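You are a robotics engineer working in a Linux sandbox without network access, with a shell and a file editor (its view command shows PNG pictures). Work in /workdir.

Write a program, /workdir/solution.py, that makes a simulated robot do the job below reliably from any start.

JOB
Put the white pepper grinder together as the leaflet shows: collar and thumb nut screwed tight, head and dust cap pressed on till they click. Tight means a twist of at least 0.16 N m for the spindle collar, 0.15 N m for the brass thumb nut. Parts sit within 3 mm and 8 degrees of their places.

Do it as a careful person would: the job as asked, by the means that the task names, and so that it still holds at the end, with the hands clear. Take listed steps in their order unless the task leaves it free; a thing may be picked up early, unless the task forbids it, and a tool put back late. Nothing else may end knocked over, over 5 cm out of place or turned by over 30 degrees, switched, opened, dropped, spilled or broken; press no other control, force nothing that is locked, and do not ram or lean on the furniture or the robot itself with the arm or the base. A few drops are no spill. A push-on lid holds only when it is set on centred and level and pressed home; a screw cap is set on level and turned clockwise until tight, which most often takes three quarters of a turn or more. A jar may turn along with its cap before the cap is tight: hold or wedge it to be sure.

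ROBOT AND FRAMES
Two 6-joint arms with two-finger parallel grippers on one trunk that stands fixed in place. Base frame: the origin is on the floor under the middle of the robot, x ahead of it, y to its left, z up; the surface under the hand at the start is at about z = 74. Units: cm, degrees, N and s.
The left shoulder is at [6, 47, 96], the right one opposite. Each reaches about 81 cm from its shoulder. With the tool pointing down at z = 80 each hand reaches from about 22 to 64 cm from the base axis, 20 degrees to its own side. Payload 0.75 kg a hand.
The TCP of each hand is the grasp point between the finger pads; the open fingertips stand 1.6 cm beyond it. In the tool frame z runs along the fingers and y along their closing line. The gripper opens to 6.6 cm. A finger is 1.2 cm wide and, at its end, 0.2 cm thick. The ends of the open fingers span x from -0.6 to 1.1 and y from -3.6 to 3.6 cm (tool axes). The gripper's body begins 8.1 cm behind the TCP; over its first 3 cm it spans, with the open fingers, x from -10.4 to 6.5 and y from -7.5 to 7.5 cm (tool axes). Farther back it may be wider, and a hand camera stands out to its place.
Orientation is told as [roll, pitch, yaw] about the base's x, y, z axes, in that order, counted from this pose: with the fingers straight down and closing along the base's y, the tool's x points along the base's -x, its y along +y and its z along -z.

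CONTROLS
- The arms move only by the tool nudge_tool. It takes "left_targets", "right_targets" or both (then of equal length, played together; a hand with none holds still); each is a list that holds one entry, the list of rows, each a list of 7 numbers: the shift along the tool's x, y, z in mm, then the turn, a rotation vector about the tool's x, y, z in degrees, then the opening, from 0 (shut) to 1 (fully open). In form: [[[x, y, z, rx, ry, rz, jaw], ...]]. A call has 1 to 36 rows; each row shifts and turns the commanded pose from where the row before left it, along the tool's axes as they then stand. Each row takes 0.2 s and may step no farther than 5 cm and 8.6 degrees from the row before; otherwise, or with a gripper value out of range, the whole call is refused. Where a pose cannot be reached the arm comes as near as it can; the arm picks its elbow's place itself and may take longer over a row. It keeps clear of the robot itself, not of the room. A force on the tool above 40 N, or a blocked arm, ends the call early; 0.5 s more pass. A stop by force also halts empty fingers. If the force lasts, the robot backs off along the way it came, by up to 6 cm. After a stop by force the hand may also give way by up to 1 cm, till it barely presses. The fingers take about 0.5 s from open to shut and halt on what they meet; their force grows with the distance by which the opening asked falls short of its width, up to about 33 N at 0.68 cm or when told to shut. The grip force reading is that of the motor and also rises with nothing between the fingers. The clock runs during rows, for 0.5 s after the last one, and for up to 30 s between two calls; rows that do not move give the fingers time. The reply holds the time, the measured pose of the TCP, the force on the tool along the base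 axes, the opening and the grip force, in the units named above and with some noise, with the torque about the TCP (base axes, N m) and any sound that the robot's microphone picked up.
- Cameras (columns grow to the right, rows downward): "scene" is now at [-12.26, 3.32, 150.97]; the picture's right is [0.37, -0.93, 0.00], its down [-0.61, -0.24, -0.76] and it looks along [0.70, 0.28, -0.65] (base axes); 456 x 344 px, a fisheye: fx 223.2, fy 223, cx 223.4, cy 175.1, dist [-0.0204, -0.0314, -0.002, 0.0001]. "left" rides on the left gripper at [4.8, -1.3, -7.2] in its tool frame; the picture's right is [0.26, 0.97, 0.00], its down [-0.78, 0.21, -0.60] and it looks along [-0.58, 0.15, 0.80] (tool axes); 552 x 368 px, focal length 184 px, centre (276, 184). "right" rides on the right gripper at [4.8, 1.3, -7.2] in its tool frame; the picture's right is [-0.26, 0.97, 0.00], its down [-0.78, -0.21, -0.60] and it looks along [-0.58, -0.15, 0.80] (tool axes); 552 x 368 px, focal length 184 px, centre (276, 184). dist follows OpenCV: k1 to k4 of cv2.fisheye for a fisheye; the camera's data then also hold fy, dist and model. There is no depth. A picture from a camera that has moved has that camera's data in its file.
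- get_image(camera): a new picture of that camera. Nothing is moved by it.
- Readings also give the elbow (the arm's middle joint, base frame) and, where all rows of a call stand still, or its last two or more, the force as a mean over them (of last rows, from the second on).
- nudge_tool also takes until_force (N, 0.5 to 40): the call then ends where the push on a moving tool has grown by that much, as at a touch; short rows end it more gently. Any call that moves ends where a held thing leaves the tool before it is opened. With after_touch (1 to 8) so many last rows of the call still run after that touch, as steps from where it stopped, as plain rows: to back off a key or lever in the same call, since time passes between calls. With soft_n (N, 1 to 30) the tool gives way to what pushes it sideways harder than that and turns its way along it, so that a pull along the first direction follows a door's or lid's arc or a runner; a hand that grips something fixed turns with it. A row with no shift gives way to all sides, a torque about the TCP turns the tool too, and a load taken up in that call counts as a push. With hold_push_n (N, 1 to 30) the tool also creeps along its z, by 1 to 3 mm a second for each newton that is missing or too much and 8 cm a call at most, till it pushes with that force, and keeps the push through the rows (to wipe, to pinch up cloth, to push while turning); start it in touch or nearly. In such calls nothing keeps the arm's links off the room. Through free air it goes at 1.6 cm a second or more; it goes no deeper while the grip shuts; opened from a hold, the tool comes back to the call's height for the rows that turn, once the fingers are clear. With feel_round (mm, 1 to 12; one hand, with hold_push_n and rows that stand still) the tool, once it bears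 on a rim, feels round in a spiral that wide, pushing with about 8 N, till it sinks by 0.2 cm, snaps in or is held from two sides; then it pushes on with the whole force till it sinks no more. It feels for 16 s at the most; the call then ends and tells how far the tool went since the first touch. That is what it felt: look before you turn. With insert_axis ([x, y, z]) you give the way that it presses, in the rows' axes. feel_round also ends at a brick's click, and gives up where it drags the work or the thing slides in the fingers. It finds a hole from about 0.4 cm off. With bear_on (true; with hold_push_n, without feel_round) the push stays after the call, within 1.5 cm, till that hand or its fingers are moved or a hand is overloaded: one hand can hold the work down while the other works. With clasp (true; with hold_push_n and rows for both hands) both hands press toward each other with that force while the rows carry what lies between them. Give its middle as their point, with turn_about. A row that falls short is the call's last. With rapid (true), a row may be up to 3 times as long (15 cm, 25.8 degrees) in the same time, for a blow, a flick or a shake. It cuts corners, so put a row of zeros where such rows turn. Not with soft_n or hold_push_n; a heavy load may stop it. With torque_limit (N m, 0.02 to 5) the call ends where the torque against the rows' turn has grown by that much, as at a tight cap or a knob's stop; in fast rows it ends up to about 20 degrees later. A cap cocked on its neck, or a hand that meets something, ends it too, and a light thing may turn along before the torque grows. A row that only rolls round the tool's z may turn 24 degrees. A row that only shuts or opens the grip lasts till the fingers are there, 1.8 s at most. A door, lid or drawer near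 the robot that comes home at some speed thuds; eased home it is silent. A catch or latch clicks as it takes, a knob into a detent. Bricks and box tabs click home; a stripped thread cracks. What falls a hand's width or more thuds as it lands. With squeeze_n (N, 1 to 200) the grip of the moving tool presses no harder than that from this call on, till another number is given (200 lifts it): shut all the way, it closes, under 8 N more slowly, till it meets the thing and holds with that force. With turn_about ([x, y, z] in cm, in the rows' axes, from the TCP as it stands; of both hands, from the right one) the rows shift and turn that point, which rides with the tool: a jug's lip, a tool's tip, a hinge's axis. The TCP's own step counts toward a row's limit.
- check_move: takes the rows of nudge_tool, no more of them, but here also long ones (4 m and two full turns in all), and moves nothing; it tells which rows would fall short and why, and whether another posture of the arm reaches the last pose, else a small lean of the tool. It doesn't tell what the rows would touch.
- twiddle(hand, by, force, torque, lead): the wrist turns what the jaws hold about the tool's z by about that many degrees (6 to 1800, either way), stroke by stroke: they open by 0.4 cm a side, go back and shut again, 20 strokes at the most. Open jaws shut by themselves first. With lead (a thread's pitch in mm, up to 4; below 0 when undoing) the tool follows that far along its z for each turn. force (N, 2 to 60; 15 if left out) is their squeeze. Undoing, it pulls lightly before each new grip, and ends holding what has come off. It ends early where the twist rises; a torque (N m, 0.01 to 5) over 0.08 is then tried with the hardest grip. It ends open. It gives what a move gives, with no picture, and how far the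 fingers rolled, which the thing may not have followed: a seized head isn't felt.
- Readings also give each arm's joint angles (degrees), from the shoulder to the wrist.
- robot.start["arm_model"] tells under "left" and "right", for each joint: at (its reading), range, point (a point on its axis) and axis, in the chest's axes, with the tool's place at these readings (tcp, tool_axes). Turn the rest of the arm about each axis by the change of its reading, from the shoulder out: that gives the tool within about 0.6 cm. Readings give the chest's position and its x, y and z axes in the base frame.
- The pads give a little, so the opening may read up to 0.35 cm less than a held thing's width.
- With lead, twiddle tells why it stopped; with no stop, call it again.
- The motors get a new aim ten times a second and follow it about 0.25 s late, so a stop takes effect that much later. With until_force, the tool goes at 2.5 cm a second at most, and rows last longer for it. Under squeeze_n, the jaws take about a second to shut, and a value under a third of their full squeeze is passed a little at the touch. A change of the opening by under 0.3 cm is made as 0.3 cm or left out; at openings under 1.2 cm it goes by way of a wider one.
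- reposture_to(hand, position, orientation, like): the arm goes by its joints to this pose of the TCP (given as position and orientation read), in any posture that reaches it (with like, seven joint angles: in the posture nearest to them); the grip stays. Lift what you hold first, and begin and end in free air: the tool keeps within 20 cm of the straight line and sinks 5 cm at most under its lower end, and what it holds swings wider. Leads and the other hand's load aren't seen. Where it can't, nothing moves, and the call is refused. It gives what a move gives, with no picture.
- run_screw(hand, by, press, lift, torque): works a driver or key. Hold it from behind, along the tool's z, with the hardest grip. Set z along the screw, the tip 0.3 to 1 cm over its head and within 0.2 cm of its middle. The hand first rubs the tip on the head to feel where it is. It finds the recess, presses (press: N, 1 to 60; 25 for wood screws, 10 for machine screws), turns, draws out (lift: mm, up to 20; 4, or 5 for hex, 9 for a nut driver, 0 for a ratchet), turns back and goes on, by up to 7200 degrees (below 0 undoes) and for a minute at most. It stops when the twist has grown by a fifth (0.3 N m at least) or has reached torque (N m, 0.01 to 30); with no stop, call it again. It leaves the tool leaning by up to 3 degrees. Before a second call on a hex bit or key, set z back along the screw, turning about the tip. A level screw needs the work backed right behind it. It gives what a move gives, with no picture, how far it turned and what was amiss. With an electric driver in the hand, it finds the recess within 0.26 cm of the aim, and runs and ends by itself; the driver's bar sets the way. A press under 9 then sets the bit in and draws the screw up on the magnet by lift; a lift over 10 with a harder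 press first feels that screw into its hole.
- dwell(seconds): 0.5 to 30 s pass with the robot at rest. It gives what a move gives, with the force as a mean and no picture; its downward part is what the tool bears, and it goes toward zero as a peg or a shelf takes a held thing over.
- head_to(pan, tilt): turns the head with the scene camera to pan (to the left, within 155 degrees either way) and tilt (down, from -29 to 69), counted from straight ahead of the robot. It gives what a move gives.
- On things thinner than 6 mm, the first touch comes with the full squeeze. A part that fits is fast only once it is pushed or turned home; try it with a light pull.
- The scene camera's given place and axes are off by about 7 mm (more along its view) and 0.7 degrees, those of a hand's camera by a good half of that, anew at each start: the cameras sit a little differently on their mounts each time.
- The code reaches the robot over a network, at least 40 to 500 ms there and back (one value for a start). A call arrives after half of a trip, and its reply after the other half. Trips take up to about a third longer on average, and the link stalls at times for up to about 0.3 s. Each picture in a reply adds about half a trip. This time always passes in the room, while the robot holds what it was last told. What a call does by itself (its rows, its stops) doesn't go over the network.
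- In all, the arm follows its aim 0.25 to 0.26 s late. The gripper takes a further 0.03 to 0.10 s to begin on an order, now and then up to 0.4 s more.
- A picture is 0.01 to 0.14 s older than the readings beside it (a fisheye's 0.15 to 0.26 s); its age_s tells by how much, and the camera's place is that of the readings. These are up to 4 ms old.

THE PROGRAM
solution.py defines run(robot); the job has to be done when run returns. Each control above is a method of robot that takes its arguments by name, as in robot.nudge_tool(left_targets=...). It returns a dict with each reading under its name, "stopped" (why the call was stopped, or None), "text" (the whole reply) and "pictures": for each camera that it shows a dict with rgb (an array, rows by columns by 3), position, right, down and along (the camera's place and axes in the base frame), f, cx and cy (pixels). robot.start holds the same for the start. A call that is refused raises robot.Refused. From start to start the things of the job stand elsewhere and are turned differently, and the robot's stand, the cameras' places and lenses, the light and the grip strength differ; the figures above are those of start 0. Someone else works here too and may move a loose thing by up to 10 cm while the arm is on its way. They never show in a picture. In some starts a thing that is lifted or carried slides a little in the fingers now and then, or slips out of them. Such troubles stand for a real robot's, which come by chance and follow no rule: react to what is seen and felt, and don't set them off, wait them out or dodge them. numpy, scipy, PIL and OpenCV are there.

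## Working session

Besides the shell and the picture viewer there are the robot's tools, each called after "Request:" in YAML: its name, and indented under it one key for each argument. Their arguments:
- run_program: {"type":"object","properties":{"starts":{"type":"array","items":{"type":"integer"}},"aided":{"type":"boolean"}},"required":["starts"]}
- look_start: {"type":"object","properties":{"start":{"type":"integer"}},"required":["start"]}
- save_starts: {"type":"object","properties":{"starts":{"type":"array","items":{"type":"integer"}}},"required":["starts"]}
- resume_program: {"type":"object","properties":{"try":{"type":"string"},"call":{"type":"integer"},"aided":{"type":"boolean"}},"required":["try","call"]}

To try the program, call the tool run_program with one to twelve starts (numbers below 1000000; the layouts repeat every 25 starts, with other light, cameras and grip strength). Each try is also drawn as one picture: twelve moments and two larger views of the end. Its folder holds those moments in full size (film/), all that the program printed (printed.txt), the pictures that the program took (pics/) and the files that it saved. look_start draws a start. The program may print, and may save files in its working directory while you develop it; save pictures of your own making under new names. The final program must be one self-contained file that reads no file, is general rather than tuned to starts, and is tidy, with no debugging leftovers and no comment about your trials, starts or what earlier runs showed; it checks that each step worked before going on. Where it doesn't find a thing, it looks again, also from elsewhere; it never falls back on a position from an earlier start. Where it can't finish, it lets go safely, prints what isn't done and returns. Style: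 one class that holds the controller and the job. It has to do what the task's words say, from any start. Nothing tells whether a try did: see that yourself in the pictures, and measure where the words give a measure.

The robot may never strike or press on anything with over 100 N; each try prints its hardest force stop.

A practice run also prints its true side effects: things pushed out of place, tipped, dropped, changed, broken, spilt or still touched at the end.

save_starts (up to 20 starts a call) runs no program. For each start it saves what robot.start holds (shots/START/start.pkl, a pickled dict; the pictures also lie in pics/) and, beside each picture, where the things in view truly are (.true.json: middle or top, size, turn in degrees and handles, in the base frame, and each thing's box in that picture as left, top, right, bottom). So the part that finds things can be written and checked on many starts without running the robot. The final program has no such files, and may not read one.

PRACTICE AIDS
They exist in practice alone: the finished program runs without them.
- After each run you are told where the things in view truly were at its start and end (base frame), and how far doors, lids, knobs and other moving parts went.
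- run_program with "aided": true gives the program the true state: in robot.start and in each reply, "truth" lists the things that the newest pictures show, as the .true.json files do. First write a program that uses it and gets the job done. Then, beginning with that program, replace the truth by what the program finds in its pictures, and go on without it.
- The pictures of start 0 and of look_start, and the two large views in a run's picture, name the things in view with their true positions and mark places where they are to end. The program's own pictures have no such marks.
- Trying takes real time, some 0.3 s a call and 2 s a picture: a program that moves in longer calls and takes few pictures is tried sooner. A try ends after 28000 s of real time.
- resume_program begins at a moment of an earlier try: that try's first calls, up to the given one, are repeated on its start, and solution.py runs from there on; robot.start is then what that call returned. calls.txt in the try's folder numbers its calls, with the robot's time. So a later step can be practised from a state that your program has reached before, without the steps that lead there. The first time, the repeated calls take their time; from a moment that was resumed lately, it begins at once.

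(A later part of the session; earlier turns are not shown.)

Request:
run_program:
  starts: [175,176,177,178,179,180,181,182,183,184,185,186]
  aided: true

```text
start 175: the program ran to its end; ended at 1231 s after 652 calls; force stops 0; side effects: none; picture: runs/034_start175/film.png
truly, at the start (base frame, cm): white pepper jar middle [47.6, -5.7, 78.8], turned 24.0 degrees; coil spring middle [54.1, 26.9, 74.9], turned 74.0 degrees; cone burr middle [61.8, 24.7, 75.2], turned 74.0 degrees; ring burr middle [59.4, 16.5, 75.5], turned 74.0 degrees; spindle collar middle [51.8, 18.7, 77.7], turned 74.0 degrees; grinder head middle [54.3, -23.6, 76.2], turned 105.0 degrees; brass thumb nut middle [60.3, -30.8, 75.1], turned 105.0 degrees; dust cap middle [62.5, -21.4, 75.9], turned 105.0 degrees; purple tray middle [59.2, -26.4, 74.7], turned -75.0 degrees
truly, at the end (base frame, cm): white pepper jar middle [32.6, 0.2, 78.8], turned 38.0 degrees; spindle collar middle [32.6, 0.2, 85.7], turned 47.0 degrees; grinder head middle [32.6, 0.2, 86.1], turned 117.0 degrees; dust cap middle [32.6, 0.2, 88.5], turned 111.0 degrees; teal tray middle [56.7, 21.4, 74.7], turned -106.0 degrees; purple tray middle [59.2, -26.4, 74.7], turned -75.0 degrees
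The grinder is assembled.
collar:0.27 head:snap21 nut:0.28 cap:snap12 grip 33.9

start 176: the program ran to its end; ended at 1263 s after 637 calls; force stops 0; side effects: none; picture: runs/034_start176/film.png
truly, at the start (base frame, cm): white pepper jar middle [52.8, 5.3, 78.8], turned -92.0 degrees; coil spring middle [52.2, 25.5, 74.9], turned 89.0 degrees; spindle collar middle [52.0, 17.0, 77.7], turned 89.0 degrees; grinder head middle [51.5, -21.2, 76.2], turned 89.0 degrees; brass thumb nut middle [55.4, -29.8, 75.1], turned 89.0 degrees; dust cap middle [60.0, -21.4, 75.9], turned 89.0 degrees; purple tray middle [55.5, -25.3, 74.7], turned -91.0 degrees
truly, at the end (base frame, cm): white pepper jar middle [33.2, -0.4, 78.8], turned -112.0 degrees; spindle collar middle [33.2, -0.4, 85.7], turned 46.0 degrees; grinder head middle [33.2, -0.4, 86.1], turned 118.0 degrees; dust cap middle [33.2, -0.4, 88.5], turned 108.0 degrees; teal tray middle [56.1, 20.9, 74.7], turned -91.0 degrees; purple tray middle [55.5, -25.3, 74.7], turned -91.0 degrees
the spring does not go on
  at c249
The grinder is assembled.
collar:0.38 head:snap19 nut:0.29 cap:snap17 grip 33.6

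start 177: the program ran to its end; ended at 1495 s after 625 calls; force stops 0; side effects: none; picture: runs/034_start177/film.png
truly, at the start (base frame, cm): white pepper jar middle [53.7, 13.4, 78.8], turned 86.0 degrees; cone burr middle [63.2, 36.7, 75.2], turned 62.0 degrees; ring burr middle [59.3, 29.2, 75.5], turned 62.0 degrees; spindle collar middle [52.2, 32.9, 77.7], turned 62.0 degrees; grinder head middle [51.8, -10.0, 76.2], turned 81.0 degrees; brass thumb nut middle [54.4, -19.1, 75.1], turned 81.0 degrees; dust cap middle [60.2, -11.4, 75.9], turned 81.0 degrees; teal tray middle [57.6, 34.6, 74.7], turned -118.0 degrees; purple tray middle [55.1, -14.6, 74.7], turned -99.0 degrees
truly, at the end (base frame, cm): white pepper jar middle [33.8, -0.6, 78.8], turned 59.0 degrees; spindle collar middle [33.8, -0.6, 85.7], turned 36.0 degrees; grinder head middle [33.8, -0.6, 86.1], turned 116.0 degrees; dust cap middle [33.8, -0.6, 88.5], turned 105.0 degrees; purple tray middle [55.1, -14.6, 74.7], turned -99.0 degrees; teal tray middle [57.6, 34.6, 74.7], turned -118.0 degrees; leaflet middle [83.0, 8.5, 87.3], turned -90.0 degrees
The grinder is assembled.
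collar:0.30 head:snap19 nut:0.29 cap:snap16 grip 33.7

start 178: the program ran to its end; ended at 1342 s after 584 calls; force stops 0; side effects: none; picture: runs/034_start178/film.png
truly, at the start (base frame, cm): white pepper jar middle [50.1, 9.2, 78.8], turned 85.0 degrees; cone burr middle [61.9, 36.1, 75.2], turned 72.0 degrees; ring burr middle [59.3, 28.0, 75.5], turned 72.0 degrees; spindle collar middle [51.7, 30.4, 77.7], turned 72.0 degrees; grinder head middle [50.5, -12.4, 76.2], turned 88.0 degrees; brass thumb nut middle [54.1, -21.0, 75.1], turned 88.0 degrees; dust cap middle [58.9, -12.7, 75.9], turned 88.0 degrees; purple tray middle [54.3, -16.5, 74.7], turned -92.0 degrees; teal tray middle [56.7, 33.0, 74.7], turned -108.0 degrees
truly, at the end (base frame, cm): white pepper jar middle [33.7, -0.8, 78.8], turned 61.0 degrees; spindle collar middle [33.7, -0.8, 85.7], turned 25.0 degrees; grinder head middle [33.7, -0.8, 86.2], turned 105.0 degrees; dust cap middle [33.7, -0.8, 88.6], turned 114.0 degrees; purple tray middle [54.3, -16.5, 74.7], turned -92.0 degrees; teal tray middle [56.7, 33.0, 74.7], turned -108.0 degrees; leaflet middle [81.1, 8.7, 87.3], turned -90.0 degrees
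The grinder is assembled.
collar:0.28 head:snap23 nut:0.29 cap:snap5 grip 32.8

start 179: the program ran to its end; ended at 1260 s after 619 calls; force stops 0; side effects: none; picture: runs/034_start179/film.png
truly, at the start (base frame, cm): white pepper jar middle [54.6, -4.8, 78.8], turned 180.0 degrees; coil spring middle [51.2, 23.6, 74.9], turned 92.0 degrees; cone burr middle [59.2, 23.9, 75.2], turned 92.0 degrees; ring burr middle [59.5, 15.4, 75.5], turned 92.0 degrees; spindle collar middle [51.5, 15.1, 77.7], turned 92.0 degrees; grinder head middle [50.0, -25.4, 76.2], turned 101.0 degrees; brass thumb nut middle [55.5, -33.1, 75.1], turned 101.0 degrees; dust cap middle [58.4, -23.9, 75.9], turned 101.0 degrees; purple tray middle [54.7, -28.6, 74.7], turned -79.0 degrees; teal tray middle [55.4, 19.2, 74.7], turned -88.0 degrees
truly, at the end (base frame, cm): white pepper jar middle [33.1, 0.7, 78.8], turned -161.0 degrees; spindle collar middle [33.1, 0.7, 85.7], turned 67.0 degrees; grinder head middle [33.1, 0.7, 86.1], turned 137.0 degrees; dust cap middle [33.1, 0.7, 88.5], turned 123.0 degrees; teal tray middle [55.4, 19.2, 74.7], turned -88.0 degrees; purple tray middle [54.7, -28.6, 74.7], turned -79.0 degrees; leaflet middle [79.1, -14.2, 87.3], turned -91.0 degrees
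the nut has slipped out of the hand
  at c376
The grinder is assembled.
collar:0.37 head:snap25 nut:0.30 cap:snap13 grip 33.7

start 180: the program ran to its end; ended at 1181 s after 600 calls; force stops 0; side effects: none; picture: runs/034_start180/film.png
truly, at the start (base frame, cm): white pepper jar middle [48.8, 2.8, 78.8], turned 168.0 degrees; cone burr middle [60.1, 28.9, 75.2], turned 89.0 degrees; ring burr middle [60.1, 20.4, 75.5], turned 89.0 degrees; spindle collar middle [52.1, 20.5, 77.7], turned 89.0 degrees; grinder head middle [52.2, -22.9, 76.2], turned 103.0 degrees; brass thumb nut middle [57.9, -30.3, 75.1], turned 103.0 degrees; dust cap middle [60.5, -21.1, 75.9], turned 103.0 degrees
truly, at the end (base frame, cm): white pepper jar middle [33.2, -1.4, 78.8], turned 151.0 degrees; spindle collar middle [33.2, -1.4, 85.7], turned 57.0 degrees; grinder head middle [33.2, -1.4, 86.1], turned 133.0 degrees; dust cap middle [33.2, -1.4, 88.5], turned 122.0 degrees; teal tray middle [56.1, 24.4, 74.7], turned -91.0 degrees; purple tray middle [57.0, -26.0, 74.7], turned -77.0 degrees; leaflet middle [80.2, -2.4, 87.3], turned -90.0 degrees
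The grinder is assembled.
collar:0.34 head:snap20 nut:0.28 cap:snap15 grip 32.8

start 181: the program ran to its end; ended at 1249 s after 571 calls; force stops 0; side effects: none; picture: runs/034_start181/film.png
truly, at the start (base frame, cm): white pepper jar middle [49.6, 8.9, 78.8], turned -19.0 degrees; coil spring middle [52.2, 36.1, 74.9], turned 85.0 degrees; cone burr middle [60.1, 35.5, 75.2], turned 85.0 degrees; ring burr middle [59.4, 27.0, 75.5], turned 85.0 degrees; spindle collar middle [51.5, 27.7, 77.7], turned 85.0 degrees; grinder head middle [51.8, -13.6, 76.2], turned 95.0 degrees; brass thumb nut middle [56.5, -21.7, 75.1], turned 95.0 degrees; dust cap middle [60.2, -12.8, 75.9], turned 95.0 degrees; purple tray middle [56.1, -17.2, 74.7], turned -85.0 degrees
truly, at the end (base frame, cm): white pepper jar middle [33.6, -0.6, 78.8], turned -34.0 degrees; spindle collar middle [33.6, -0.6, 85.7], turned 37.0 degrees; grinder head middle [33.6, -0.6, 86.1], turned 117.0 degrees; dust cap middle [33.6, -0.6, 88.5], turned 122.0 degrees; purple tray middle [56.1, -17.2, 74.7], turned -85.0 degrees; teal tray middle [55.8, 31.3, 74.7], turned -95.0 degrees; leaflet middle [80.8, -1.5, 87.3], turned -93.0 degrees
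The grinder is assembled.
collar:0.28 head:snap14 nut:0.30 cap:snap6 grip 31.6

start 182: the program ran to its end; ended at 1295 s after 587 calls; force stops 0; side effects: none; picture: runs/034_start182/film.png
truly, at the start (base frame, cm): white pepper jar middle [55.7, 3.5, 78.8], turned 169.0 degrees; cone burr middle [61.4, 27.6, 75.2], turned 76.0 degrees; ring burr middle [59.3, 19.3, 75.5], turned 76.0 degrees; spindle collar middle [51.5, 21.3, 77.7], turned 76.0 degrees; grinder head middle [50.3, -22.7, 76.2], turned 91.0 degrees; brass thumb nut middle [54.4, -31.2, 75.1], turned 91.0 degrees; dust cap middle [58.8, -22.6, 75.9], turned 91.0 degrees; teal tray middle [56.4, 24.2, 74.7], turned -104.0 degrees; purple tray middle [54.3, -26.7, 74.7], turned -89.0 degrees
truly, at the end (base frame, cm): white pepper jar middle [33.9, -0.5, 78.8], turned 150.0 degrees; spindle collar middle [33.9, -0.5, 85.7], turned 45.0 degrees; grinder head middle [33.9, -0.5, 86.2], turned 121.0 degrees; dust cap middle [33.8, -0.5, 88.6], turned 125.0 degrees; purple tray middle [54.3, -26.7, 74.7], turned -89.0 degrees; teal tray middle [56.4, 24.2, 74.7], turned -104.0 degrees; leaflet middle [81.3, -6.0, 87.3], turned -88.0 degrees
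The grinder is assembled.
collar:0.43 head:snap18 nut:0.28 cap:snap18 grip 33.8

start 183: the program ran to its end; ended at 1131 s after 564 calls; force stops 0; side effects: none; picture: runs/034_start183/film.png
truly, at the start (base frame, cm): white pepper jar middle [57.3, -2.9, 78.8], turned -79.0 degrees; cone burr middle [60.5, 33.4, 75.2], turned 76.0 degrees; ring burr middle [58.5, 25.1, 75.5], turned 76.0 degrees; spindle collar middle [50.7, 27.0, 77.7], turned 76.0 degrees; grinder head middle [50.6, -17.0, 76.2], turned 93.0 degrees; brass thumb nut middle [55.0, -25.3, 75.1], turned 93.0 degrees; dust cap middle [59.1, -16.5, 75.9], turned 93.0 degrees; teal tray middle [55.6, 30.0, 74.7], turned -104.0 degrees; purple tray middle [54.8, -20.8, 74.7], turned -87.0 degrees
truly, at the end (base frame, cm): white pepper jar middle [33.2, 1.9, 78.8], turned -59.0 degrees; spindle collar middle [33.2, 1.9, 85.7], turned 56.0 degrees; grinder head middle [33.2, 1.9, 86.1], turned 135.0 degrees; dust cap middle [33.2, 1.9, 88.6], turned 125.0 degrees; purple tray middle [54.8, -20.8, 74.7], turned -87.0 degrees; teal tray middle [55.7, 29.9, 74.7], turned -104.0 degrees
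The grinder is assembled.
collar:0.49 head:snap21 nut:0.32 cap:snap9 grip 33.8

start 184: the program ran to its end; ended at 1334 s after 576 calls; force stops 0; side effects: none; picture: runs/034_start184/film.png
truly, at the start (base frame, cm): white pepper jar middle [57.1, -0.7, 78.8], turned -96.0 degrees; cone burr middle [62.0, 36.8, 75.2], turned 65.0 degrees; ring burr middle [58.3, 29.1, 75.5], turned 65.0 degrees; spindle collar middle [51.1, 32.6, 77.7], turned 65.0 degrees; grinder head middle [52.0, -12.9, 76.2], turned 92.0 degrees; brass thumb nut middle [56.4, -21.2, 75.1], turned 92.0 degrees; dust cap middle [60.5, -12.5, 75.9], turned 92.0 degrees; purple tray middle [56.2, -16.7, 74.7], turned -88.0 degrees
truly, at the end (base frame, cm): white pepper jar middle [33.9, 0.7, 78.8], turned -75.0 degrees; spindle collar middle [33.9, 0.7, 85.7], turned 54.0 degrees; grinder head middle [33.9, 0.7, 86.1], turned 127.0 degrees; dust cap middle [33.9, 0.7, 88.5], turned 120.0 degrees; purple tray middle [56.2, -16.7, 74.7], turned -88.0 degrees; teal tray middle [56.4, 34.5, 74.7], turned -115.0 degrees; leaflet middle [81.9, 6.2, 87.3], turned -88.0 degrees
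The grinder is assembled.
collar:0.29 head:snap20 nut:0.29 cap:snap16 grip 33.8

start 185: the program ran to its end; ended at 1177 s after 561 calls; force stops 0; side effects: none; picture: runs/034_start185/film.png
truly, at the start (base frame, cm): white pepper jar middle [61.0, 8.2, 78.8], turned 67.0 degrees; cone burr middle [60.6, 35.3, 75.2], turned 82.0 degrees; ring burr middle [59.4, 26.9, 75.5], turned 82.0 degrees; spindle collar middle [51.5, 28.0, 77.7], turned 82.0 degrees; grinder head middle [52.3, -9.6, 76.2], turned 73.0 degrees; brass thumb nut middle [53.7, -18.9, 75.1], turned 73.0 degrees; dust cap middle [60.5, -12.1, 75.9], turned 73.0 degrees; purple tray middle [55.0, -14.6, 74.7], turned -107.0 degrees; teal tray middle [56.0, 31.4, 74.7], turned -98.0 degrees
truly, at the end (base frame, cm): white pepper jar middle [32.8, -1.3, 78.8], turned 39.0 degrees; spindle collar middle [32.8, -1.3, 85.7], turned 125.0 degrees; grinder head middle [32.8, -1.3, 86.1], turned 107.0 degrees; dust cap middle [32.8, -1.3, 88.5], turned 115.0 degrees; purple tray middle [55.0, -14.6, 74.7], turned -107.0 degrees; teal tray middle [56.0, 31.4, 74.7], turned -98.0 degrees; leaflet middle [81.3, 7.9, 87.3], turned -88.0 degrees
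The grinder is assembled.
collar:0.14 collar:0.28 head:snap24 nut:0.28 cap:snap15 grip 28.7

start 186: the program ran to its end; ended at 1327 s after 643 calls; force stops 0; side effects: none; picture: runs/034_start186/film.png
truly, at the start (base frame, cm): white pepper jar middle [58.5, 12.7, 78.8], turned 124.0 degrees; cone burr middle [62.4, 35.8, 75.2], turned 68.0 degrees; ring burr middle [59.3, 27.9, 75.5], turned 68.0 degrees; spindle collar middle [51.8, 30.9, 77.7], turned 68.0 degrees; grinder head middle [52.0, -13.4, 76.2], turned 96.0 degrees; brass thumb nut middle [56.9, -21.5, 75.1], turned 96.0 degrees; dust cap middle [60.5, -12.6, 75.9], turned 96.0 degrees; purple tray middle [56.4, -17.0, 74.7], turned -84.0 degrees; teal tray middle [57.0, 33.1, 74.7], turned -112.0 degrees
truly, at the end (base frame, cm): white pepper jar middle [34.8, -1.4, 78.8], turned 91.0 degrees; spindle collar middle [34.8, -1.4, 85.7], turned 21.0 degrees; grinder head middle [34.8, -1.4, 86.1], turned 113.0 degrees; dust cap middle [34.9, -1.5, 88.6], turned 121.0 degrees; purple tray middle [56.4, -17.0, 74.7], turned -84.0 degrees; teal tray middle [57.0, 33.1, 74.7], turned -112.0 degrees; leaflet middle [82.3, 9.7, 87.3], turned -90.0 degrees
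the nut has slipped out of the hand
  at c406
The grinder is assembled.
collar:0.30 head:snap21 nut:0.33 cap:snap18 grip 33.8
```

```bash
cd /workdir && cp -r dev dev_bak035; for s in $(seq 175 186); do echo "== $s"; grep "=== DONE" runs/034_start$s/trace.txt | cut -c1-110; grep -c DETOUR runs/034_start$s/trace.txt; done
```

```text
== 175
c43 === DONE jar (array([0., 0., 0.]), 0, 'jar', array([33.5,  0.1, 74. ]), 0)
c186 === DONE collar (array([0. , 0. , 8.4]), 0, 'jar', array([32.6,  0.6, 74. ]), 0)
c242 === DONE spring (array([ 0. ,  0.1, 11.5]), 0, 'jar', array([32.6,  0.6, 74. ]), 0)
c287 === DONE cone (array([ 0. ,  0. , 12.5]), 0, 'jar', array([32.6,  0.6, 74. ]), 0)
c335 === DONE ring (array([ 0. ,  0. , 11.2]), 0, 'jar', array([32.6,  0.6, 74. ]), 0)
c405 === DONE head (array([ 0. ,  0. , 10.4]), 0, 'jar', array([32.6,  0.5, 74. ]), 0)
c567 === DONE nut (array([ 0.,  0., 14.]), 0, 'jar', array([32.6,  0.2, 74. ]), 0)
c650 === DONE cap (array([ 0.,  0., 13.]), 0, 'jar', array([32.6,  0.2, 74. ]), 0)
0
== 176
c49 === DONE jar (array([0., 0., 0.]), 0, 'jar', array([33.1, -0.6, 74. ]), 0)
c161 === DONE collar (array([0. , 0. , 8.3]), 0, 'jar', array([32.9, -0.1, 74. ]), 0)
c300 === DONE spring (array([ 0. ,  0. , 11.4]), 0, 'jar', array([32.9, -0.2, 74. ]), 0)
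c336 === DONE cone (array([ 0. ,  0.1, 12.4]), 0, 'jar', array([32.9, -0.2, 74. ]), 0)
c374 === DONE ring (array([ 0. ,  0.1, 11.1]), 0, 'jar', array([32.9, -0.2, 74. ]), 0)
c427 === DONE head (array([ 0. ,  0. , 10.3]), 0, 'jar', array([32.9, -0.2, 74. ]), 0)
c571 === DONE nut (array([ 0.,  0., 14.]), 0, 'jar', array([33.2, -0.4, 74. ]), 0)
c635 === DONE cap (array([ 0.,  0., 13.]), 0, 'jar', array([33.2, -0.4, 74. ]), 0)
0
== 177
c48 === DONE jar (array([0., 0., 0.]), 0, 'jar', array([33.7, -0.6, 74. ]), 0)
c177 === DONE collar (array([0. , 0. , 8.4]), 0, 'jar', array([33.8, -0.3, 74. ]), 0)
c215 === DONE spring (array([ 0. ,  0. , 11.5]), 0, 'jar', array([33.8, -0.3, 74. ]), 0)
c272 === DONE cone (array([ 0. ,  0.1, 12.5]), 0, 'jar', array([33.8, -0.3, 74. ]), 0)
c309 === DONE ring (array([ 0. ,  0. , 11.2]), 0, 'jar', array([33.8, -0.3, 74. ]), 0)
c377 === DONE head (array([ 0. , -0.1, 10.3]), 0, 'jar', array([33.8, -0.3, 74. ]), 0)
c539 === DONE nut (array([ 0.,  0., 14.]), 0, 'jar', array([33.8, -0.6, 74. ]), 0)
c623 === DONE cap (array([ 0.,  0., 13.]), 0, 'jar', array([33.8, -0.6, 74. ]), 0)
0
== 178
c46 === DONE jar (array([0., 0., 0.]), 0, 'jar', array([33.4, -0.8, 74. ]), 0)
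c166 === DONE collar (array([0. , 0. , 8.4]), 0, 'jar', array([33.7, -0.6, 74. ]), 0)
c223 === DONE spring (array([-0.1, -0.1, 11.5]), 0, 'jar', array([33.7, -0.6, 74. ]), 0)
c261 === DONE cone (array([ 0. ,  0. , 12.5]), 0, 'jar', array([33.7, -0.6, 74. ]), 0)
c293 === DONE ring (array([ 0. ,  0.1, 11.2]), 0, 'jar', array([33.7, -0.7, 74. ]), 0)
c371 === DONE head (array([ 0. ,  0. , 10.4]), 0, 'jar', array([33.7, -0.7, 74. ]), 0)
c522 === DONE nut (array([ 0.,  0., 14.]), 0, 'jar', array([33.7, -0.8, 74. ]), 0)
c582 === DONE cap (array([ 0. ,  0. , 13.1]), 0, 'jar', array([33.7, -0.8, 74. ]), 0)
0
== 179
c41 === DONE jar (array([0., 0., 0.]), 0, 'jar', array([33.6,  0.8, 74. ]), 0)
c168 === DONE collar (array([0. , 0. , 8.3]), 0, 'jar', array([33.5,  1. , 74. ]), 0)
c217 === DONE spring (array([ 0. ,  0. , 11.4]), 0, 'jar', array([33.5,  1. , 74. ]), 0)
c256 === DONE cone (array([ 0. , -0.1, 12.4]), 0, 'jar', array([33.5,  1. , 74. ]), 0)
c291 === DONE ring (array([ 0. , -0.1, 11.1]), 0, 'jar', array([33.5,  1. , 74. ]), 0)
c363 === DONE head (array([ 0. ,  0. , 10.3]), 0, 'jar', array([33.5,  1. , 74. ]), 0)
c547 === DONE nut (array([ 0.,  0., 14.]), 0, 'jar', array([33.1,  0.7, 74. ]), 0)
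c617 === DONE cap (array([ 0.,  0., 13.]), 0, 'jar', array([33.1,  0.7, 74. ]), 0)
0
== 180
c51 === DONE jar (array([0., 0., 0.]), 0, 'jar', array([32.7, -1. , 74. ]), 0)
c176 === DONE collar (array([0. , 0. , 8.4]), 0, 'jar', array([33.2, -1. , 74. ]), 0)
c217 === DONE spring (array([-0.1,  0. , 11.5]), 0, 'jar', array([33.2, -1. , 74. ]), 0)
c252 === DONE cone (array([-0.1,  0.1, 12.4]), 0, 'jar', array([33.2, -1.1, 74. ]), 0)
c304 === DONE ring (array([ 0. ,  0. , 11.2]), 0, 'jar', array([33.2, -1.1, 74. ]), 0)
c359 === DONE head (array([ 0. ,  0. , 10.3]), 0, 'jar', array([33.1, -1.1, 74. ]), 0)
c515 === DONE nut (array([ 0.,  0., 14.]), 0, 'jar', array([33.2, -1.3, 74. ]), 0)
c598 === DONE cap (array([ 0.,  0., 13.]), 0, 'jar', array([33.2, -1.4, 74. ]), 0)
0
== 181
c48 === DONE jar (array([0., 0., 0.]), 0, 'jar', array([33.5, -0.4, 74. ]), 0)
c156 === DONE collar (array([0. , 0. , 8.4]), 0, 'jar', array([33.7, -0.2, 74. ]), 0)
c200 === DONE spring (array([ 0.1,  0. , 11.5]), 0, 'jar', array([33.7, -0.2, 74. ]), 0)
c237 === DONE cone (array([ 0. ,  0. , 12.5]), 0, 'jar', array([33.7, -0.2, 74. ]), 0)
c275 === DONE ring (array([ 0. ,  0. , 11.2]), 0, 'jar', array([33.7, -0.2, 74. ]), 0)
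c341 === DONE head (array([ 0. ,  0. , 10.4]), 0, 'jar', array([33.7, -0.2, 74. ]), 0)
c505 === DONE nut (array([ 0.,  0., 14.]), 0, 'jar', array([33.6, -0.6, 74. ]), 0)
c569 === DONE cap (array([ 0.,  0., 13.]), 0, 'jar', array([33.6, -0.6, 74. ]), 0)
0
== 182
c59 === DONE jar (array([0., 0., 0.]), 0, 'jar', array([33.8, -0.5, 74. ]), 0)
c178 === DONE collar (array([0. , 0. , 8.3]), 0, 'jar', array([34. , -0.1, 74. ]), 0)
c217 === DONE spring (array([ 0. ,  0.1, 11.4]), 0, 'jar', array([34. , -0.2, 74. ]), 0)
c272 === DONE cone (array([ 0.1,  0.1, 12.4]), 0, 'jar', array([34. , -0.2, 74. ]), 0)
c313 === DONE ring (array([ 0. ,  0. , 11.1]), 0, 'jar', array([34.1, -0.2, 74. ]), 0)
c365 === DONE head (array([-0.1, -0.1, 10.3]), 3, 'jar', array([34.1, -0.2, 74. ]), 0)
c528 === DONE nut (array([ 0.,  0., 14.]), 0, 'jar', array([33.9, -0.5, 74. ]), 0)
c585 === DONE cap (array([-0.1,  0. , 12.9]), 1, 'jar', array([33.9, -0.5, 74. ]), 0)
0
== 183
c46 === DONE jar (array([0., 0., 0.]), 0, 'jar', array([33.4,  1.2, 74. ]), 0)
c168 === DONE collar (array([0. , 0. , 8.3]), 0, 'jar', array([33.2,  2. , 74. ]), 0)
c207 === DONE spring (array([ 0. ,  0. , 11.4]), 0, 'jar', array([33.2,  2. , 74. ]), 0)
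c242 === DONE cone (array([ 0.1,  0. , 12.4]), 0, 'jar', array([33.2,  2. , 74. ]), 0)
c274 === DONE ring (array([ 0. ,  0. , 11.1]), 0, 'jar', array([33.3,  2. , 74. ]), 0)
c336 === DONE head (array([ 0. ,  0. , 10.3]), 0, 'jar', array([33.3,  2.1, 74. ]), 0)
c497 === DONE nut (array([ 0.,  0., 14.]), 0, 'jar', array([33.2,  1.9, 74. ]), 0)
c562 === DONE cap (array([ 0. ,  0. , 13.1]), 0, 'jar', array([33.2,  1.9, 74. ]), 0)
0
== 184
c42 === DONE jar (array([0., 0., 0.]), 0, 'jar', array([33.9,  0.6, 74. ]), 0)
c157 === DONE collar (array([0. , 0. , 8.4]), 0, 'jar', array([33.9,  1. , 74. ]), 0)
c196 === DONE spring (array([-0.1,  0. , 11.5]), 0, 'jar', array([33.9,  1. , 74. ]), 0)
c232 === DONE cone (array([-0.1,  0. , 12.5]), 0, 'jar', array([33.9,  1. , 74. ]), 0)
c274 === DONE ring (array([ 0. , -0.1, 11.2]), 0, 'jar', array([33.9,  1. , 74. ]), 0)
c347 === DONE head (array([ 0. ,  0. , 10.3]), 0, 'jar', array([34.,  1., 74.]), 0)
c508 === DONE nut (array([ 0.,  0., 14.]), 0, 'jar', array([33.9,  0.7, 74. ]), 0)
c574 === DONE cap (array([ 0.,  0., 13.]), 0, 'jar', array([33.9,  0.7, 74. ]), 0)
0
== 185
c47 === DONE jar (array([0., 0., 0.]), 0, 'jar', array([32.8, -0.7, 74. ]), 0)
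c169 === DONE collar (array([0. , 0. , 8.4]), 0, 'jar', array([32.9, -1. , 74. ]), 0)
c205 === DONE spring (array([ 0.1,  0. , 11.5]), 0, 'jar', array([32.9, -0.9, 74. ]), 0)
c239 === DONE cone (array([ 0.1, -0.1, 12.5]), 0, 'jar', array([32.9, -0.9, 74. ]), 0)
c274 === DONE ring (array([ 0.1,  0.1, 11.2]), 0, 'jar', array([32.9, -1. , 74. ]), 0)
c331 === DONE head (array([ 0. ,  0. , 10.3]), 0, 'jar', array([33. , -0.9, 74. ]), 0)
c498 === DONE nut (array([ 0.,  0., 14.]), 0, 'jar', array([32.8, -1.3, 74. ]), 0)
c559 === DONE cap (array([ 0.,  0., 13.]), 0, 'jar', array([32.8, -1.3, 74. ]), 0)
0
== 186
c45 === DONE jar (array([0., 0., 0.]), 0, 'jar', array([33.5, -0.8, 74. ]), 0)
c177 === DONE collar (array([0. , 0. , 8.3]), 0, 'jar', array([34.7, -1. , 74. ]), 0)
c238 === DONE spring (array([-0.1,  0.1, 11.4]), 0, 'jar', array([34.7, -1. , 74. ]), 0)
c292 === DONE cone (array([ 0. ,  0. , 12.4]), 0, 'jar', array([34.7, -1. , 74. ]), 0)
c339 === DONE ring (array([ 0. ,  0.1, 11.1]), 0, 'jar', array([34.7, -1. , 74. ]), 0)
c391 === DONE head (array([ 0. ,  0. , 10.3]), 0, 'jar', array([34.7, -1.1, 74. ]), 0)
c577 === DONE nut (array([ 0.,  0., 14.]), 0, 'jar', array([34.8, -1.4, 74. ]), 0)
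c641 === DONE cap (array([ 0.1, -0.1, 13.1]), 0, 'jar', array([34.8, -1.4, 74. ]), 0)
0
```

```bash
cd /workdir && awk '/FIT spring/,/DONE spring/' runs/034_start176/trace.txt | cut -c1-200
```

```text
c161 === FIT spring
c161 grip ('left', 'spring') [-24.64  20.  ]
c162 look right v37 collar 0.56/0/0.32 jar 0.48/0/0.00
c162 grip ('left', 'spring') [-24.64  20.  ]
c162 grip ('left', 'spring') [-24.64  20.  ]
c164 look left v38 cone 0.77/0/0.70 ring 0.81/0/0.75 spring 0.32/1/0.32
c164 grip ('left', 'spring') [-24.64  20.  ]
c166 look left v39 cone 0.77/0/0.55 spring 0.33/0/0.39
c168 look left v40 cone 0.82/0/0.56 spring 0.43/0/0.41
c173 look left v41 cone 0.81/0/0.59 spring 0.51/0/0.49
c174 take left spring True 1.09 33.0 [52.33 25.89 74.39] (array([52.3, 25.6, 74.4]), 0)
c181 look right v42 collar 0.44/1/0.36 jar 0.44/0/0.00
c183 look left v43 collar 0.53/1/0.57 ring 0.75/0/0.82 spring 0.52/1/0.30 jar 0.46/1/0.00
c185 look right v44 collar 0.49/1/0.39 jar 0.39/1/0.00
c186 look left v45 collar 0.52/1/0.67 spring 0.41/0/0.22 !jar 0.04/0/0.00
c187 look right v46 collar 0.47/1/0.36 jar 0.47/1/0.00
c189 look left v47 collar 0.56/0/0.69 spring 0.54/0/0.20 !jar 0.04/0/0.00
c190 look right v48 collar 0.51/1/0.42 jar 0.38/0/0.00
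c194 look left v49 collar 0.57/0/0.69 spring 0.55/0/0.21 !jar 0.03/0/0.00
c195 look right v50 collar 0.48/1/0.42 jar 0.41/1/0.00
c195 aligned spring [ 0.02 -0.05 15.43] (array([-0.2,  0.1, 15.6]), 6, 'jar', array([32.9, -0.1, 74. ]), 0)
c196 lower spring to 14.14 [ 0.18 -0.22 14.83] [-1.9, 1.4, 4.1]
c197 lower spring to 13.94 [ 0.21 -0.28 14.84] [-1.6, 3.2, 8.9]
c198 look left v51 collar 0.51/17/0.69 spring 0.53/0/0.22 !jar 0.05/0/0.00
c199 look right v52 collar 0.44/8/0.37 jar 0.37/1/0.00
c202 look right v53 collar 0.51/0/0.41 jar 0.41/1/0.00
c203 look left v54 collar 0.53/1/0.67 spring 0.52/0/0.27 !jar 0.05/0/0.00
c204 look right v55 collar 0.49/1/0.42 jar 0.40/1/0.00
c209 look left v56 collar 0.55/1/0.64 spring 0.60/0/0.29 !jar 0.01/0/0.00
c210 look right v57 collar 0.48/1/0.43 jar 0.40/0/0.00
c213 look left v58 collar 0.57/0/0.68 spring 0.61/0/0.27 !jar 0.03/0/0.00
c214 look right v59 collar 0.50/1/0.41 jar 0.41/0/0.00
c214 aligned spring [-0.05 -0.03 15.45] (array([-0.3,  0.1, 15.7]), 7, 'jar', array([32.9, -0.1, 74. ]), 0)
c215 lower spring to 14.14 [ 0.25 -0.18 14.78] [2.0, -2.8, 10.9]
c216 lower spring to 13.94 [ 0.21 -0.31 14.79] [3.6, -5.2, 13.3]
c217 look left v60 collar 0.58/10/0.69 spring 0.54/0/0.25 !jar 0.05/0/0.00
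c218 look right v61 collar 0.52/2/0.37 jar 0.44/0/0.00
c221 look right v62 collar 0.50/1/0.39 jar 0.47/1/0.00
c222 look left v63 collar 0.51/1/0.65 spring 0.63/0/0.26 !jar 0.03/0/0.00
c223 look right v64 collar 0.49/1/0.38 jar 0.46/1/0.00
c228 look left v65 collar 0.56/1/0.69 spring 0.59/0/0.26 !jar 0.02/0/0.00
c229 look right v66 collar 0.50/1/0.39 jar 0.44/1/0.00
c229 aligned spring [ 0.04  0.05 15.37] (array([-0.2,  0.3, 15.6]), 8, 'jar', array([32.9, -0.1, 74. ]), 0)
c230 lower spring to 14.14 [ 0.19 -0.2  14.81] [3.1, -1.4, 10.0]
c231 lower spring to 13.94 [ 0.14 -0.35 14.8 ] [1.1, -1.8, 11.6]
c232 look left v67 collar 0.57/16/0.69 spring 0.55/0/0.24 !jar 0.03/0/0.00
c233 look right v68 collar 0.49/2/0.40 jar 0.36/1/0.00
c237 look left v69 collar 0.46/0/0.49 spring 0.59/0/0.29 jar 0.30/2/0.00
c247 look left v70 
c249 TROUBLE in fit ('spring',)
c255 === FIT spring
c255 grip ('left', 'spring') [-46.65  20.  ]
c258 look right v71 collar 0.50/0/0.40 jar 0.51/1/0.00
c258 grip ('left', 'spring') [-46.65  20.  ]
c266 inspect left spring True views 3 tilt 0 yaw -113 [32.62 18.73 74.5 ] clar [0.11 0.19 0.15] merits [4.3 1.9 1.2 1.9 1.6 2.8 3.1 1.9 1.4 1.7 1.8 2.6 2.8] TRUE (array([32.5, 18.6, 74. ]), 0, 65.0, 7
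c266 grip ('left', 'spring') [-46.72  20.  ]
c266 grip ('left', 'spring') [-46.72  20.  ]
c268 look left v73 spring 0.51/1/0.37 jar 0.52/1/0.00
c268 grip ('left', 'spring') [-46.69  20.  ]
c270 look left v74 spring 0.32/0/0.32
c272 look left v75 spring 0.31/0/0.35
c274 look left v76 !spring 0.20/1/0.36
c275 take left spring True 1.09 33.0 [32.6  18.7  73.99] (array([32.5, 18.6, 74. ]), 0)
c280 look right v77 collar 0.40/5/0.39 jar 0.41/0/0.00
c282 look left v78 collar 0.51/0/0.54 ring 0.74/0/0.84 spring 0.54/1/0.32 jar 0.36/0/0.00
c284 look right v79 collar 0.45/0/0.38 jar 0.37/1/0.00
c285 look left v80 collar 0.54/1/0.68 spring 0.55/0/0.28 !jar 0.06/0/0.00
c286 look right v81 collar 0.46/0/0.39 jar 0.36/1/0.00
c291 look left v82 collar 0.55/0/0.69 spring 0.56/0/0.25 !jar 0.02/0/0.00
c292 look right v83 collar 0.46/1/0.41 jar 0.41/1/0.00
c292 aligned spring [-0.06  0.03 15.46] (array([-0.3,  0.1, 15.4]), 6, 'jar', array([32.9, -0.1, 74. ]), 0)
c293 lower spring to 14.14 [ 0.01 -0.02 14.26] [0.6, -2.3, 3.4]
c294 lower spring to 11.19 [-0.01  0.02 11.5 ] [1.4, 1.2, 6.8]
c298 look left v84 collar 0.55/0/0.68 spring 0.36/3/0.40 !jar 0.07/0/0.00
c299 look right v85 collar 0.49/1/0.36 !spring 0.54/2/-0.13 jar 0.44/0/0.00
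c299 sits spring True (11.35, 11.35) [ 0.06 -0.01 11.62] tilt 2 (array([ 0. ,  0. , 11.4]), 0, 'jar', array([32.9, -0.2, 74. ]), 0)
c300 === DONE spring (array([ 0. ,  0. , 11.4]), 0, 'jar', array([32.9, -0.2, 74. ]), 0)
```

```bash
cd /workdir && cat dev/vm.py; python dev/vm.py runs/034_start176 2 0.7 49 50 51 52 2>&1 || python dev/vm.py 034_start176 2 0.7 49 50 51 52
```

```text
import cv2,sys,numpy as np
# vm.py run cols scale idx...
run,cols,sc=sys.argv[1],int(sys.argv[2]),float(sys.argv[3]); ims=[]
for i in sys.argv[4:]:
    im=cv2.imread('/workdir/runs/%s/v%03d.jpg'%(run,int(i)))[170:,150:1000]; ims.append(cv2.resize(im,None,fx=sc,fy=sc,interpolation=cv2.INTER_AREA) if sc!=1 else im)
while len(ims)%cols: ims.append(ims[0]*0)
cv2.imwrite('/tmp/m.png',np.vstack([np.hstack(ims[i:i+cols]) for i in range(0,len(ims),cols)]))
[ WARN:0@0.030] global loadsave.cpp:275 findDecoder imread_('/workdir/runs/runs/034_start176/v049.jpg'): can't open/read file: check file path/integrity
Traceback (most recent call last):
  File "/workdir/dev/vm.py", line 5, in <module>
    im=cv2.imread('/workdir/runs/%s/v%03d.jpg'%(run,int(i)))[170:,150:1000]; ims.append(cv2.resize(im,None,fx=sc,fy=sc,interpolation=cv2.INTER_AREA) if sc!=1 else im)
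       ~~~~~~~~~~~~~~~~~~~~~~~~~~~~~~~~~~~~~~~~~~~~~~~~~~~~~^^^^^^^^^^^^^^^
TypeError: 'NoneType' object is not subscriptable
```

View /tmp/m.png

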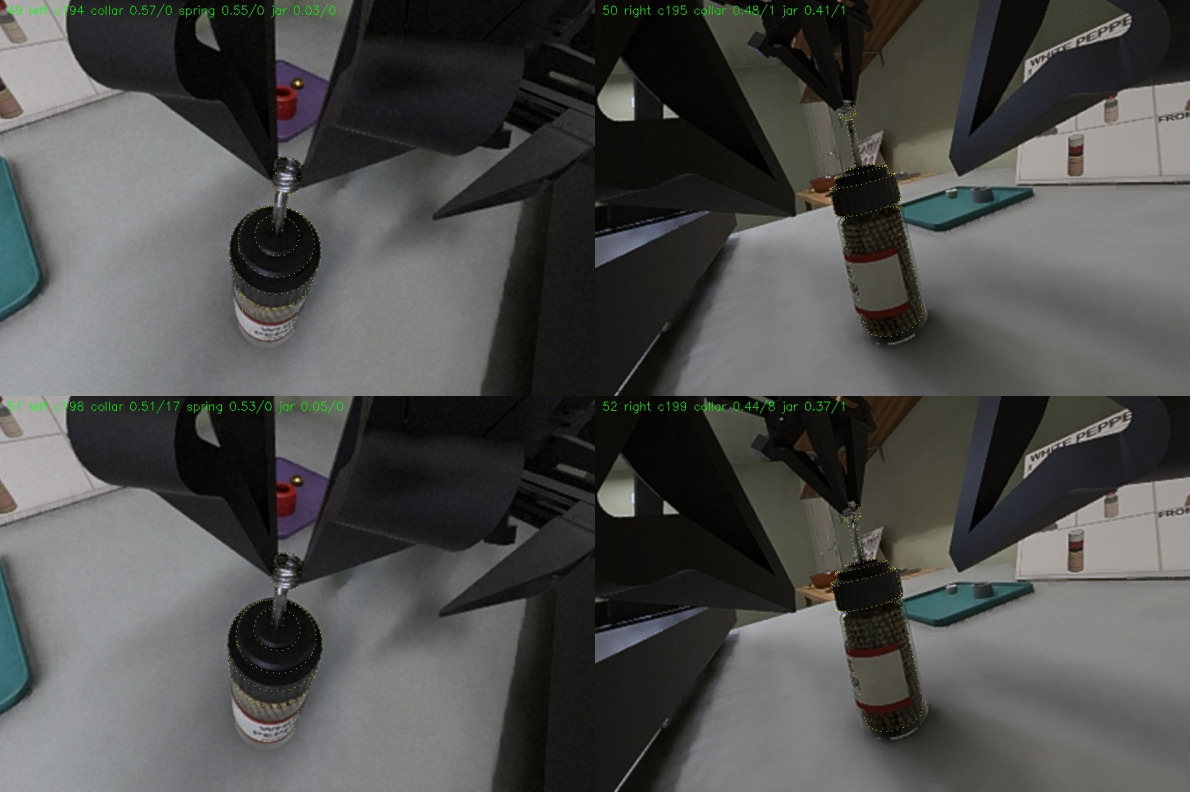

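```bash
cd /workdir && for n in spring cone nut; do grep -H "aligned $n" runs/03[04]_start*/trace.txt | sed 's/runs.//; s/.trace.txt//; s/array//g; s/, .jar.*//' | cut -c1-110; done
```

```text
030_start108:c189 aligned spring [-0.04  0.03 15.58] (([-0.2,  0.2, 15.5]), 6
030_start109:c191 aligned spring [-0.01  0.06 15.4 ] (([-0.1,  0.1, 15.3]), 1
030_start110:c183 aligned spring [ 0.03 -0.01 15.46] (([-0.1,  0.1, 15.4]), 7
030_start125:c189 aligned spring [ 0.01 -0.07 15.47] (([-0.1,  0.2, 15.5]), 4
030_start126:c183 aligned spring [ 0.04 -0.01 15.43] (([-0.2,  0.3, 15.5]), 6
030_start127:c216 aligned spring [ 0.07 -0.14 15.62] (([-0.1,  0. , 15.6]), 7
030_start128:c197 aligned spring [ 0.03  0.   15.47] (([ 0. ,  0.1, 15.4]), 5
030_start129:c185 aligned spring [-0.02 -0.07 15.42] (([-0.2,  0. , 15.4]), 5
030_start130:c199 aligned spring [-0.02  0.02 15.46] (([-0.2,  0.2, 15.4]), 5
030_start132:c192 aligned spring [-0.05 -0.06 15.06] (([-0.2,  0. , 15.1]), 5
030_start137:c187 aligned spring [-0.04  0.03 15.42] (([-0.2,  0.2, 15.6]), 1
034_start175:c234 aligned spring [-0.04 -0.21 15.56] (([-0.2,  0.1, 15.5]), 6
034_start176:c195 aligned spring [ 0.02 -0.05 15.43] (([-0.2,  0.1, 15.6]), 6
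034_start176:c214 aligned spring [-0.05 -0.03 15.45] (([-0.3,  0.1, 15.7]), 7
034_start176:c229 aligned spring [ 0.04  0.05 15.37] (([-0.2,  0.3, 15.6]), 8
034_start176:c292 aligned spring [-0.06  0.03 15.46] (([-0.3,  0.1, 15.4]), 6
034_start177:c207 aligned spring [ 0.03 -0.01 15.41] (([-0.1,  0.1, 15.4]), 4
034_start178:c215 aligned spring [-0.06 -0.01 15.48] (([-0.2,  0.1, 15.5]), 8
034_start179:c209 aligned spring [ 0.07 -0.01 15.42] (([-0.3,  0.2, 15.6]), 4
034_start180:c209 aligned spring [-0.01 -0.03 15.47] (([-0.2,  0. , 15.4]), 5
034_start181:c192 aligned spring [ 0.01 -0.04 15.53] (([-0.1,  0.1, 15.5]), 6
034_start182:c209 aligned spring [-0.05 -0.04 15.51] (([-0.2,  0. , 15.6]), 6
034_start183:c199 aligned spring [-0.05 -0.06 15.32] (([-0.2,  0.1, 15.3]), 6
034_start184:c188 aligned spring [-0.01  0.01 15.57] (([-0.1, -0.1, 15.4]), 5
034_start185:c197 aligned spring [ 0.02 -0.02 15.52] (([ 0. ,  0.2, 15.6]), 4
034_start186:c227 aligned spring [ 0.19  0.36 15.28] (([ 0. ,  0.5, 15.4]), 6
030_start108:c224 aligned cone [ 0.03 -0.02 15.58] (([-0.1,  0.1, 15.4]), 1
030_start109:c238 aligned cone [-0.04 -0.   15.39] (([-0.1,  0. , 15.2]), 1
030_start110:c221 aligned cone [-0.06 -0.07 15.48] (([-0.1,  0. , 15.4]), 1
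030_start125:c238 aligned cone [ 0.07 -0.02 15.56] (([ 0.1,  0.1, 15.4]), 1
030_start126:c217 aligned cone [-0.01 -0.05 15.48] (([ 0. ,  0. , 15.5]), 1
030_start127:c256 aligned cone [ 0.02  0.03 15.57] (([ 0. ,  0. , 15.4]), 1
030_start128:c253 aligned cone [ 0.23 -0.18 15.75] (([ 0.3, -0.2, 15.7]), 2
030_start129:c219 aligned cone [-0.07 -0.03 15.47] (([-0.1, -0.1, 15.4]), 1
030_start130:c235 aligned cone [-0.02 -0.   15.49] (([-0.2,  0.1, 15.4]), 1
030_start132:c235 aligned cone [ 0.04 -0.07 15.71] (([ 0. , -0.1, 15.6]), 2
030_start137:c224 aligned cone [ 0.03  0.01 15.56] (([-0.1,  0. , 15.4]), 1
034_start175:c279 aligned cone [-0.06 -0.26 15.53] (([-0.1, -0.2, 15.5]), 2
034_start176:c328 aligned cone [ 0.01 -0.03 15.39] (([-0.1,  0. , 15.3]), 0
034_start177:c264 aligned cone [-0.06 -0.01 15.42] (([-0.1,  0. , 15.3]), 0
034_start178:c253 aligned cone [ 0.02 -0.03 15.54] (([ 0. , -0.1, 15.5]), 0
034_start179:c248 aligned cone [-0.05  0.   15.42] (([-0.2,  0. , 15.3]), 1
034_start180:c244 aligned cone [-0.01 -0.07 15.48] (([-0.1, -0.1, 15.4]), 1
034_start181:c229 aligned cone [ 0.06  0.   15.47] (([ 0.1,  0. , 15.3]), 1
034_start182:c261 aligned cone [ 0.02 -0.01 15.44] (([ 0. ,  0. , 15.3]), 1
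034_start183:c234 aligned cone [-0.04 -0.07 15.49] (([ 0. ,  0. , 15.4]), 0
034_start184:c224 aligned cone [ 0.01 -0.08 15.52] (([ 0. , -0.2, 15.3]), 1
034_start185:c231 aligned cone [ 0.03 -0.03 15.44] (([ 0. ,  0. , 15.4]), 0
034_start186:c284 aligned cone [ 0.16  0.18 15.38] (([ 0.2,  0.1, 15.4]), 0
030_start108:c344 aligned nut [ 0.01  0.01 15.47] (([ 0. ,  0.1, 15.4]), 1
030_start109:c420 aligned nut [-0.   -0.05 15.41] (([ 0. , -0.1, 15.3]), 2
030_start110:c354 aligned nut [-0.    0.01 15.35] (([ 0. ,  0. , 15.3]), 3
030_start125:c366 aligned nut [-0.06 -0.05 15.27] (([-0.1, -0.1, 15.2]), 0
030_start126:c335 aligned nut [-0.04  0.01 15.41] (([-0.1,  0. , 15.4]), 1
030_start127:c408 aligned nut [-0.04 -0.08 15.39] (([-0.1, -0.1, 15.2]), 4
030_start128:c400 aligned nut [-0.01 -0.   15.54] (([ 0. ,  0. , 15.5]), 2
030_start132:c369 aligned nut [-0.07 -0.03 15.38] (([-0.1,  0. , 15.3]), 3
030_start137:c363 aligned nut [-0.07 -0.05 15.44] (([ 0. , -0.1, 15.3]), 3
034_start175:c431 aligned nut [-0.02  0.02 15.39] (([ 0. ,  0.1, 15.4]), 2
034_start176:c453 aligned nut [-0.02 -0.   15.4 ] (([-0.1, -0.1, 15.3]), 2
034_start177:c410 aligned nut [-0.05 -0.04 15.24] (([-0.2, -0.2, 15.2]), 1
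034_start178:c400 aligned nut [-0.02 -0.01 15.56] (([ 0. , -0.1, 15.6]), 1
034_start179:c422 aligned nut [-0.01 -0.03 15.39] (([-0.1, -0.1, 15.4]), 1
034_start180:c387 aligned nut [-0.05  0.02 15.36] (([ 0. , -0.1, 15.4]), 1
034_start181:c374 aligned nut [ 0.02 -0.07 15.42] (([ 0.1, -0.2, 15.4]), 1
034_start182:c405 aligned nut [ 0.04  0.01 15.55] (([ 0.1, -0.1, 15.5]), 3
034_start183:c364 aligned nut [ 0.01  0.01 15.44] (([ 0.1,  0. , 15.5]), 1
034_start184:c374 aligned nut [ 0.04  0.04 15.56] (([ 0. ,  0. , 15.6]), 1
034_start185:c375 aligned nut [ 0.02  0.04 15.41] (([-0.1,  0. , 15.4]), 1
034_start186:c452 aligned nut [ 0.08  0.02 15.42] (([ 0. , -0.2, 15.3]), 2
```

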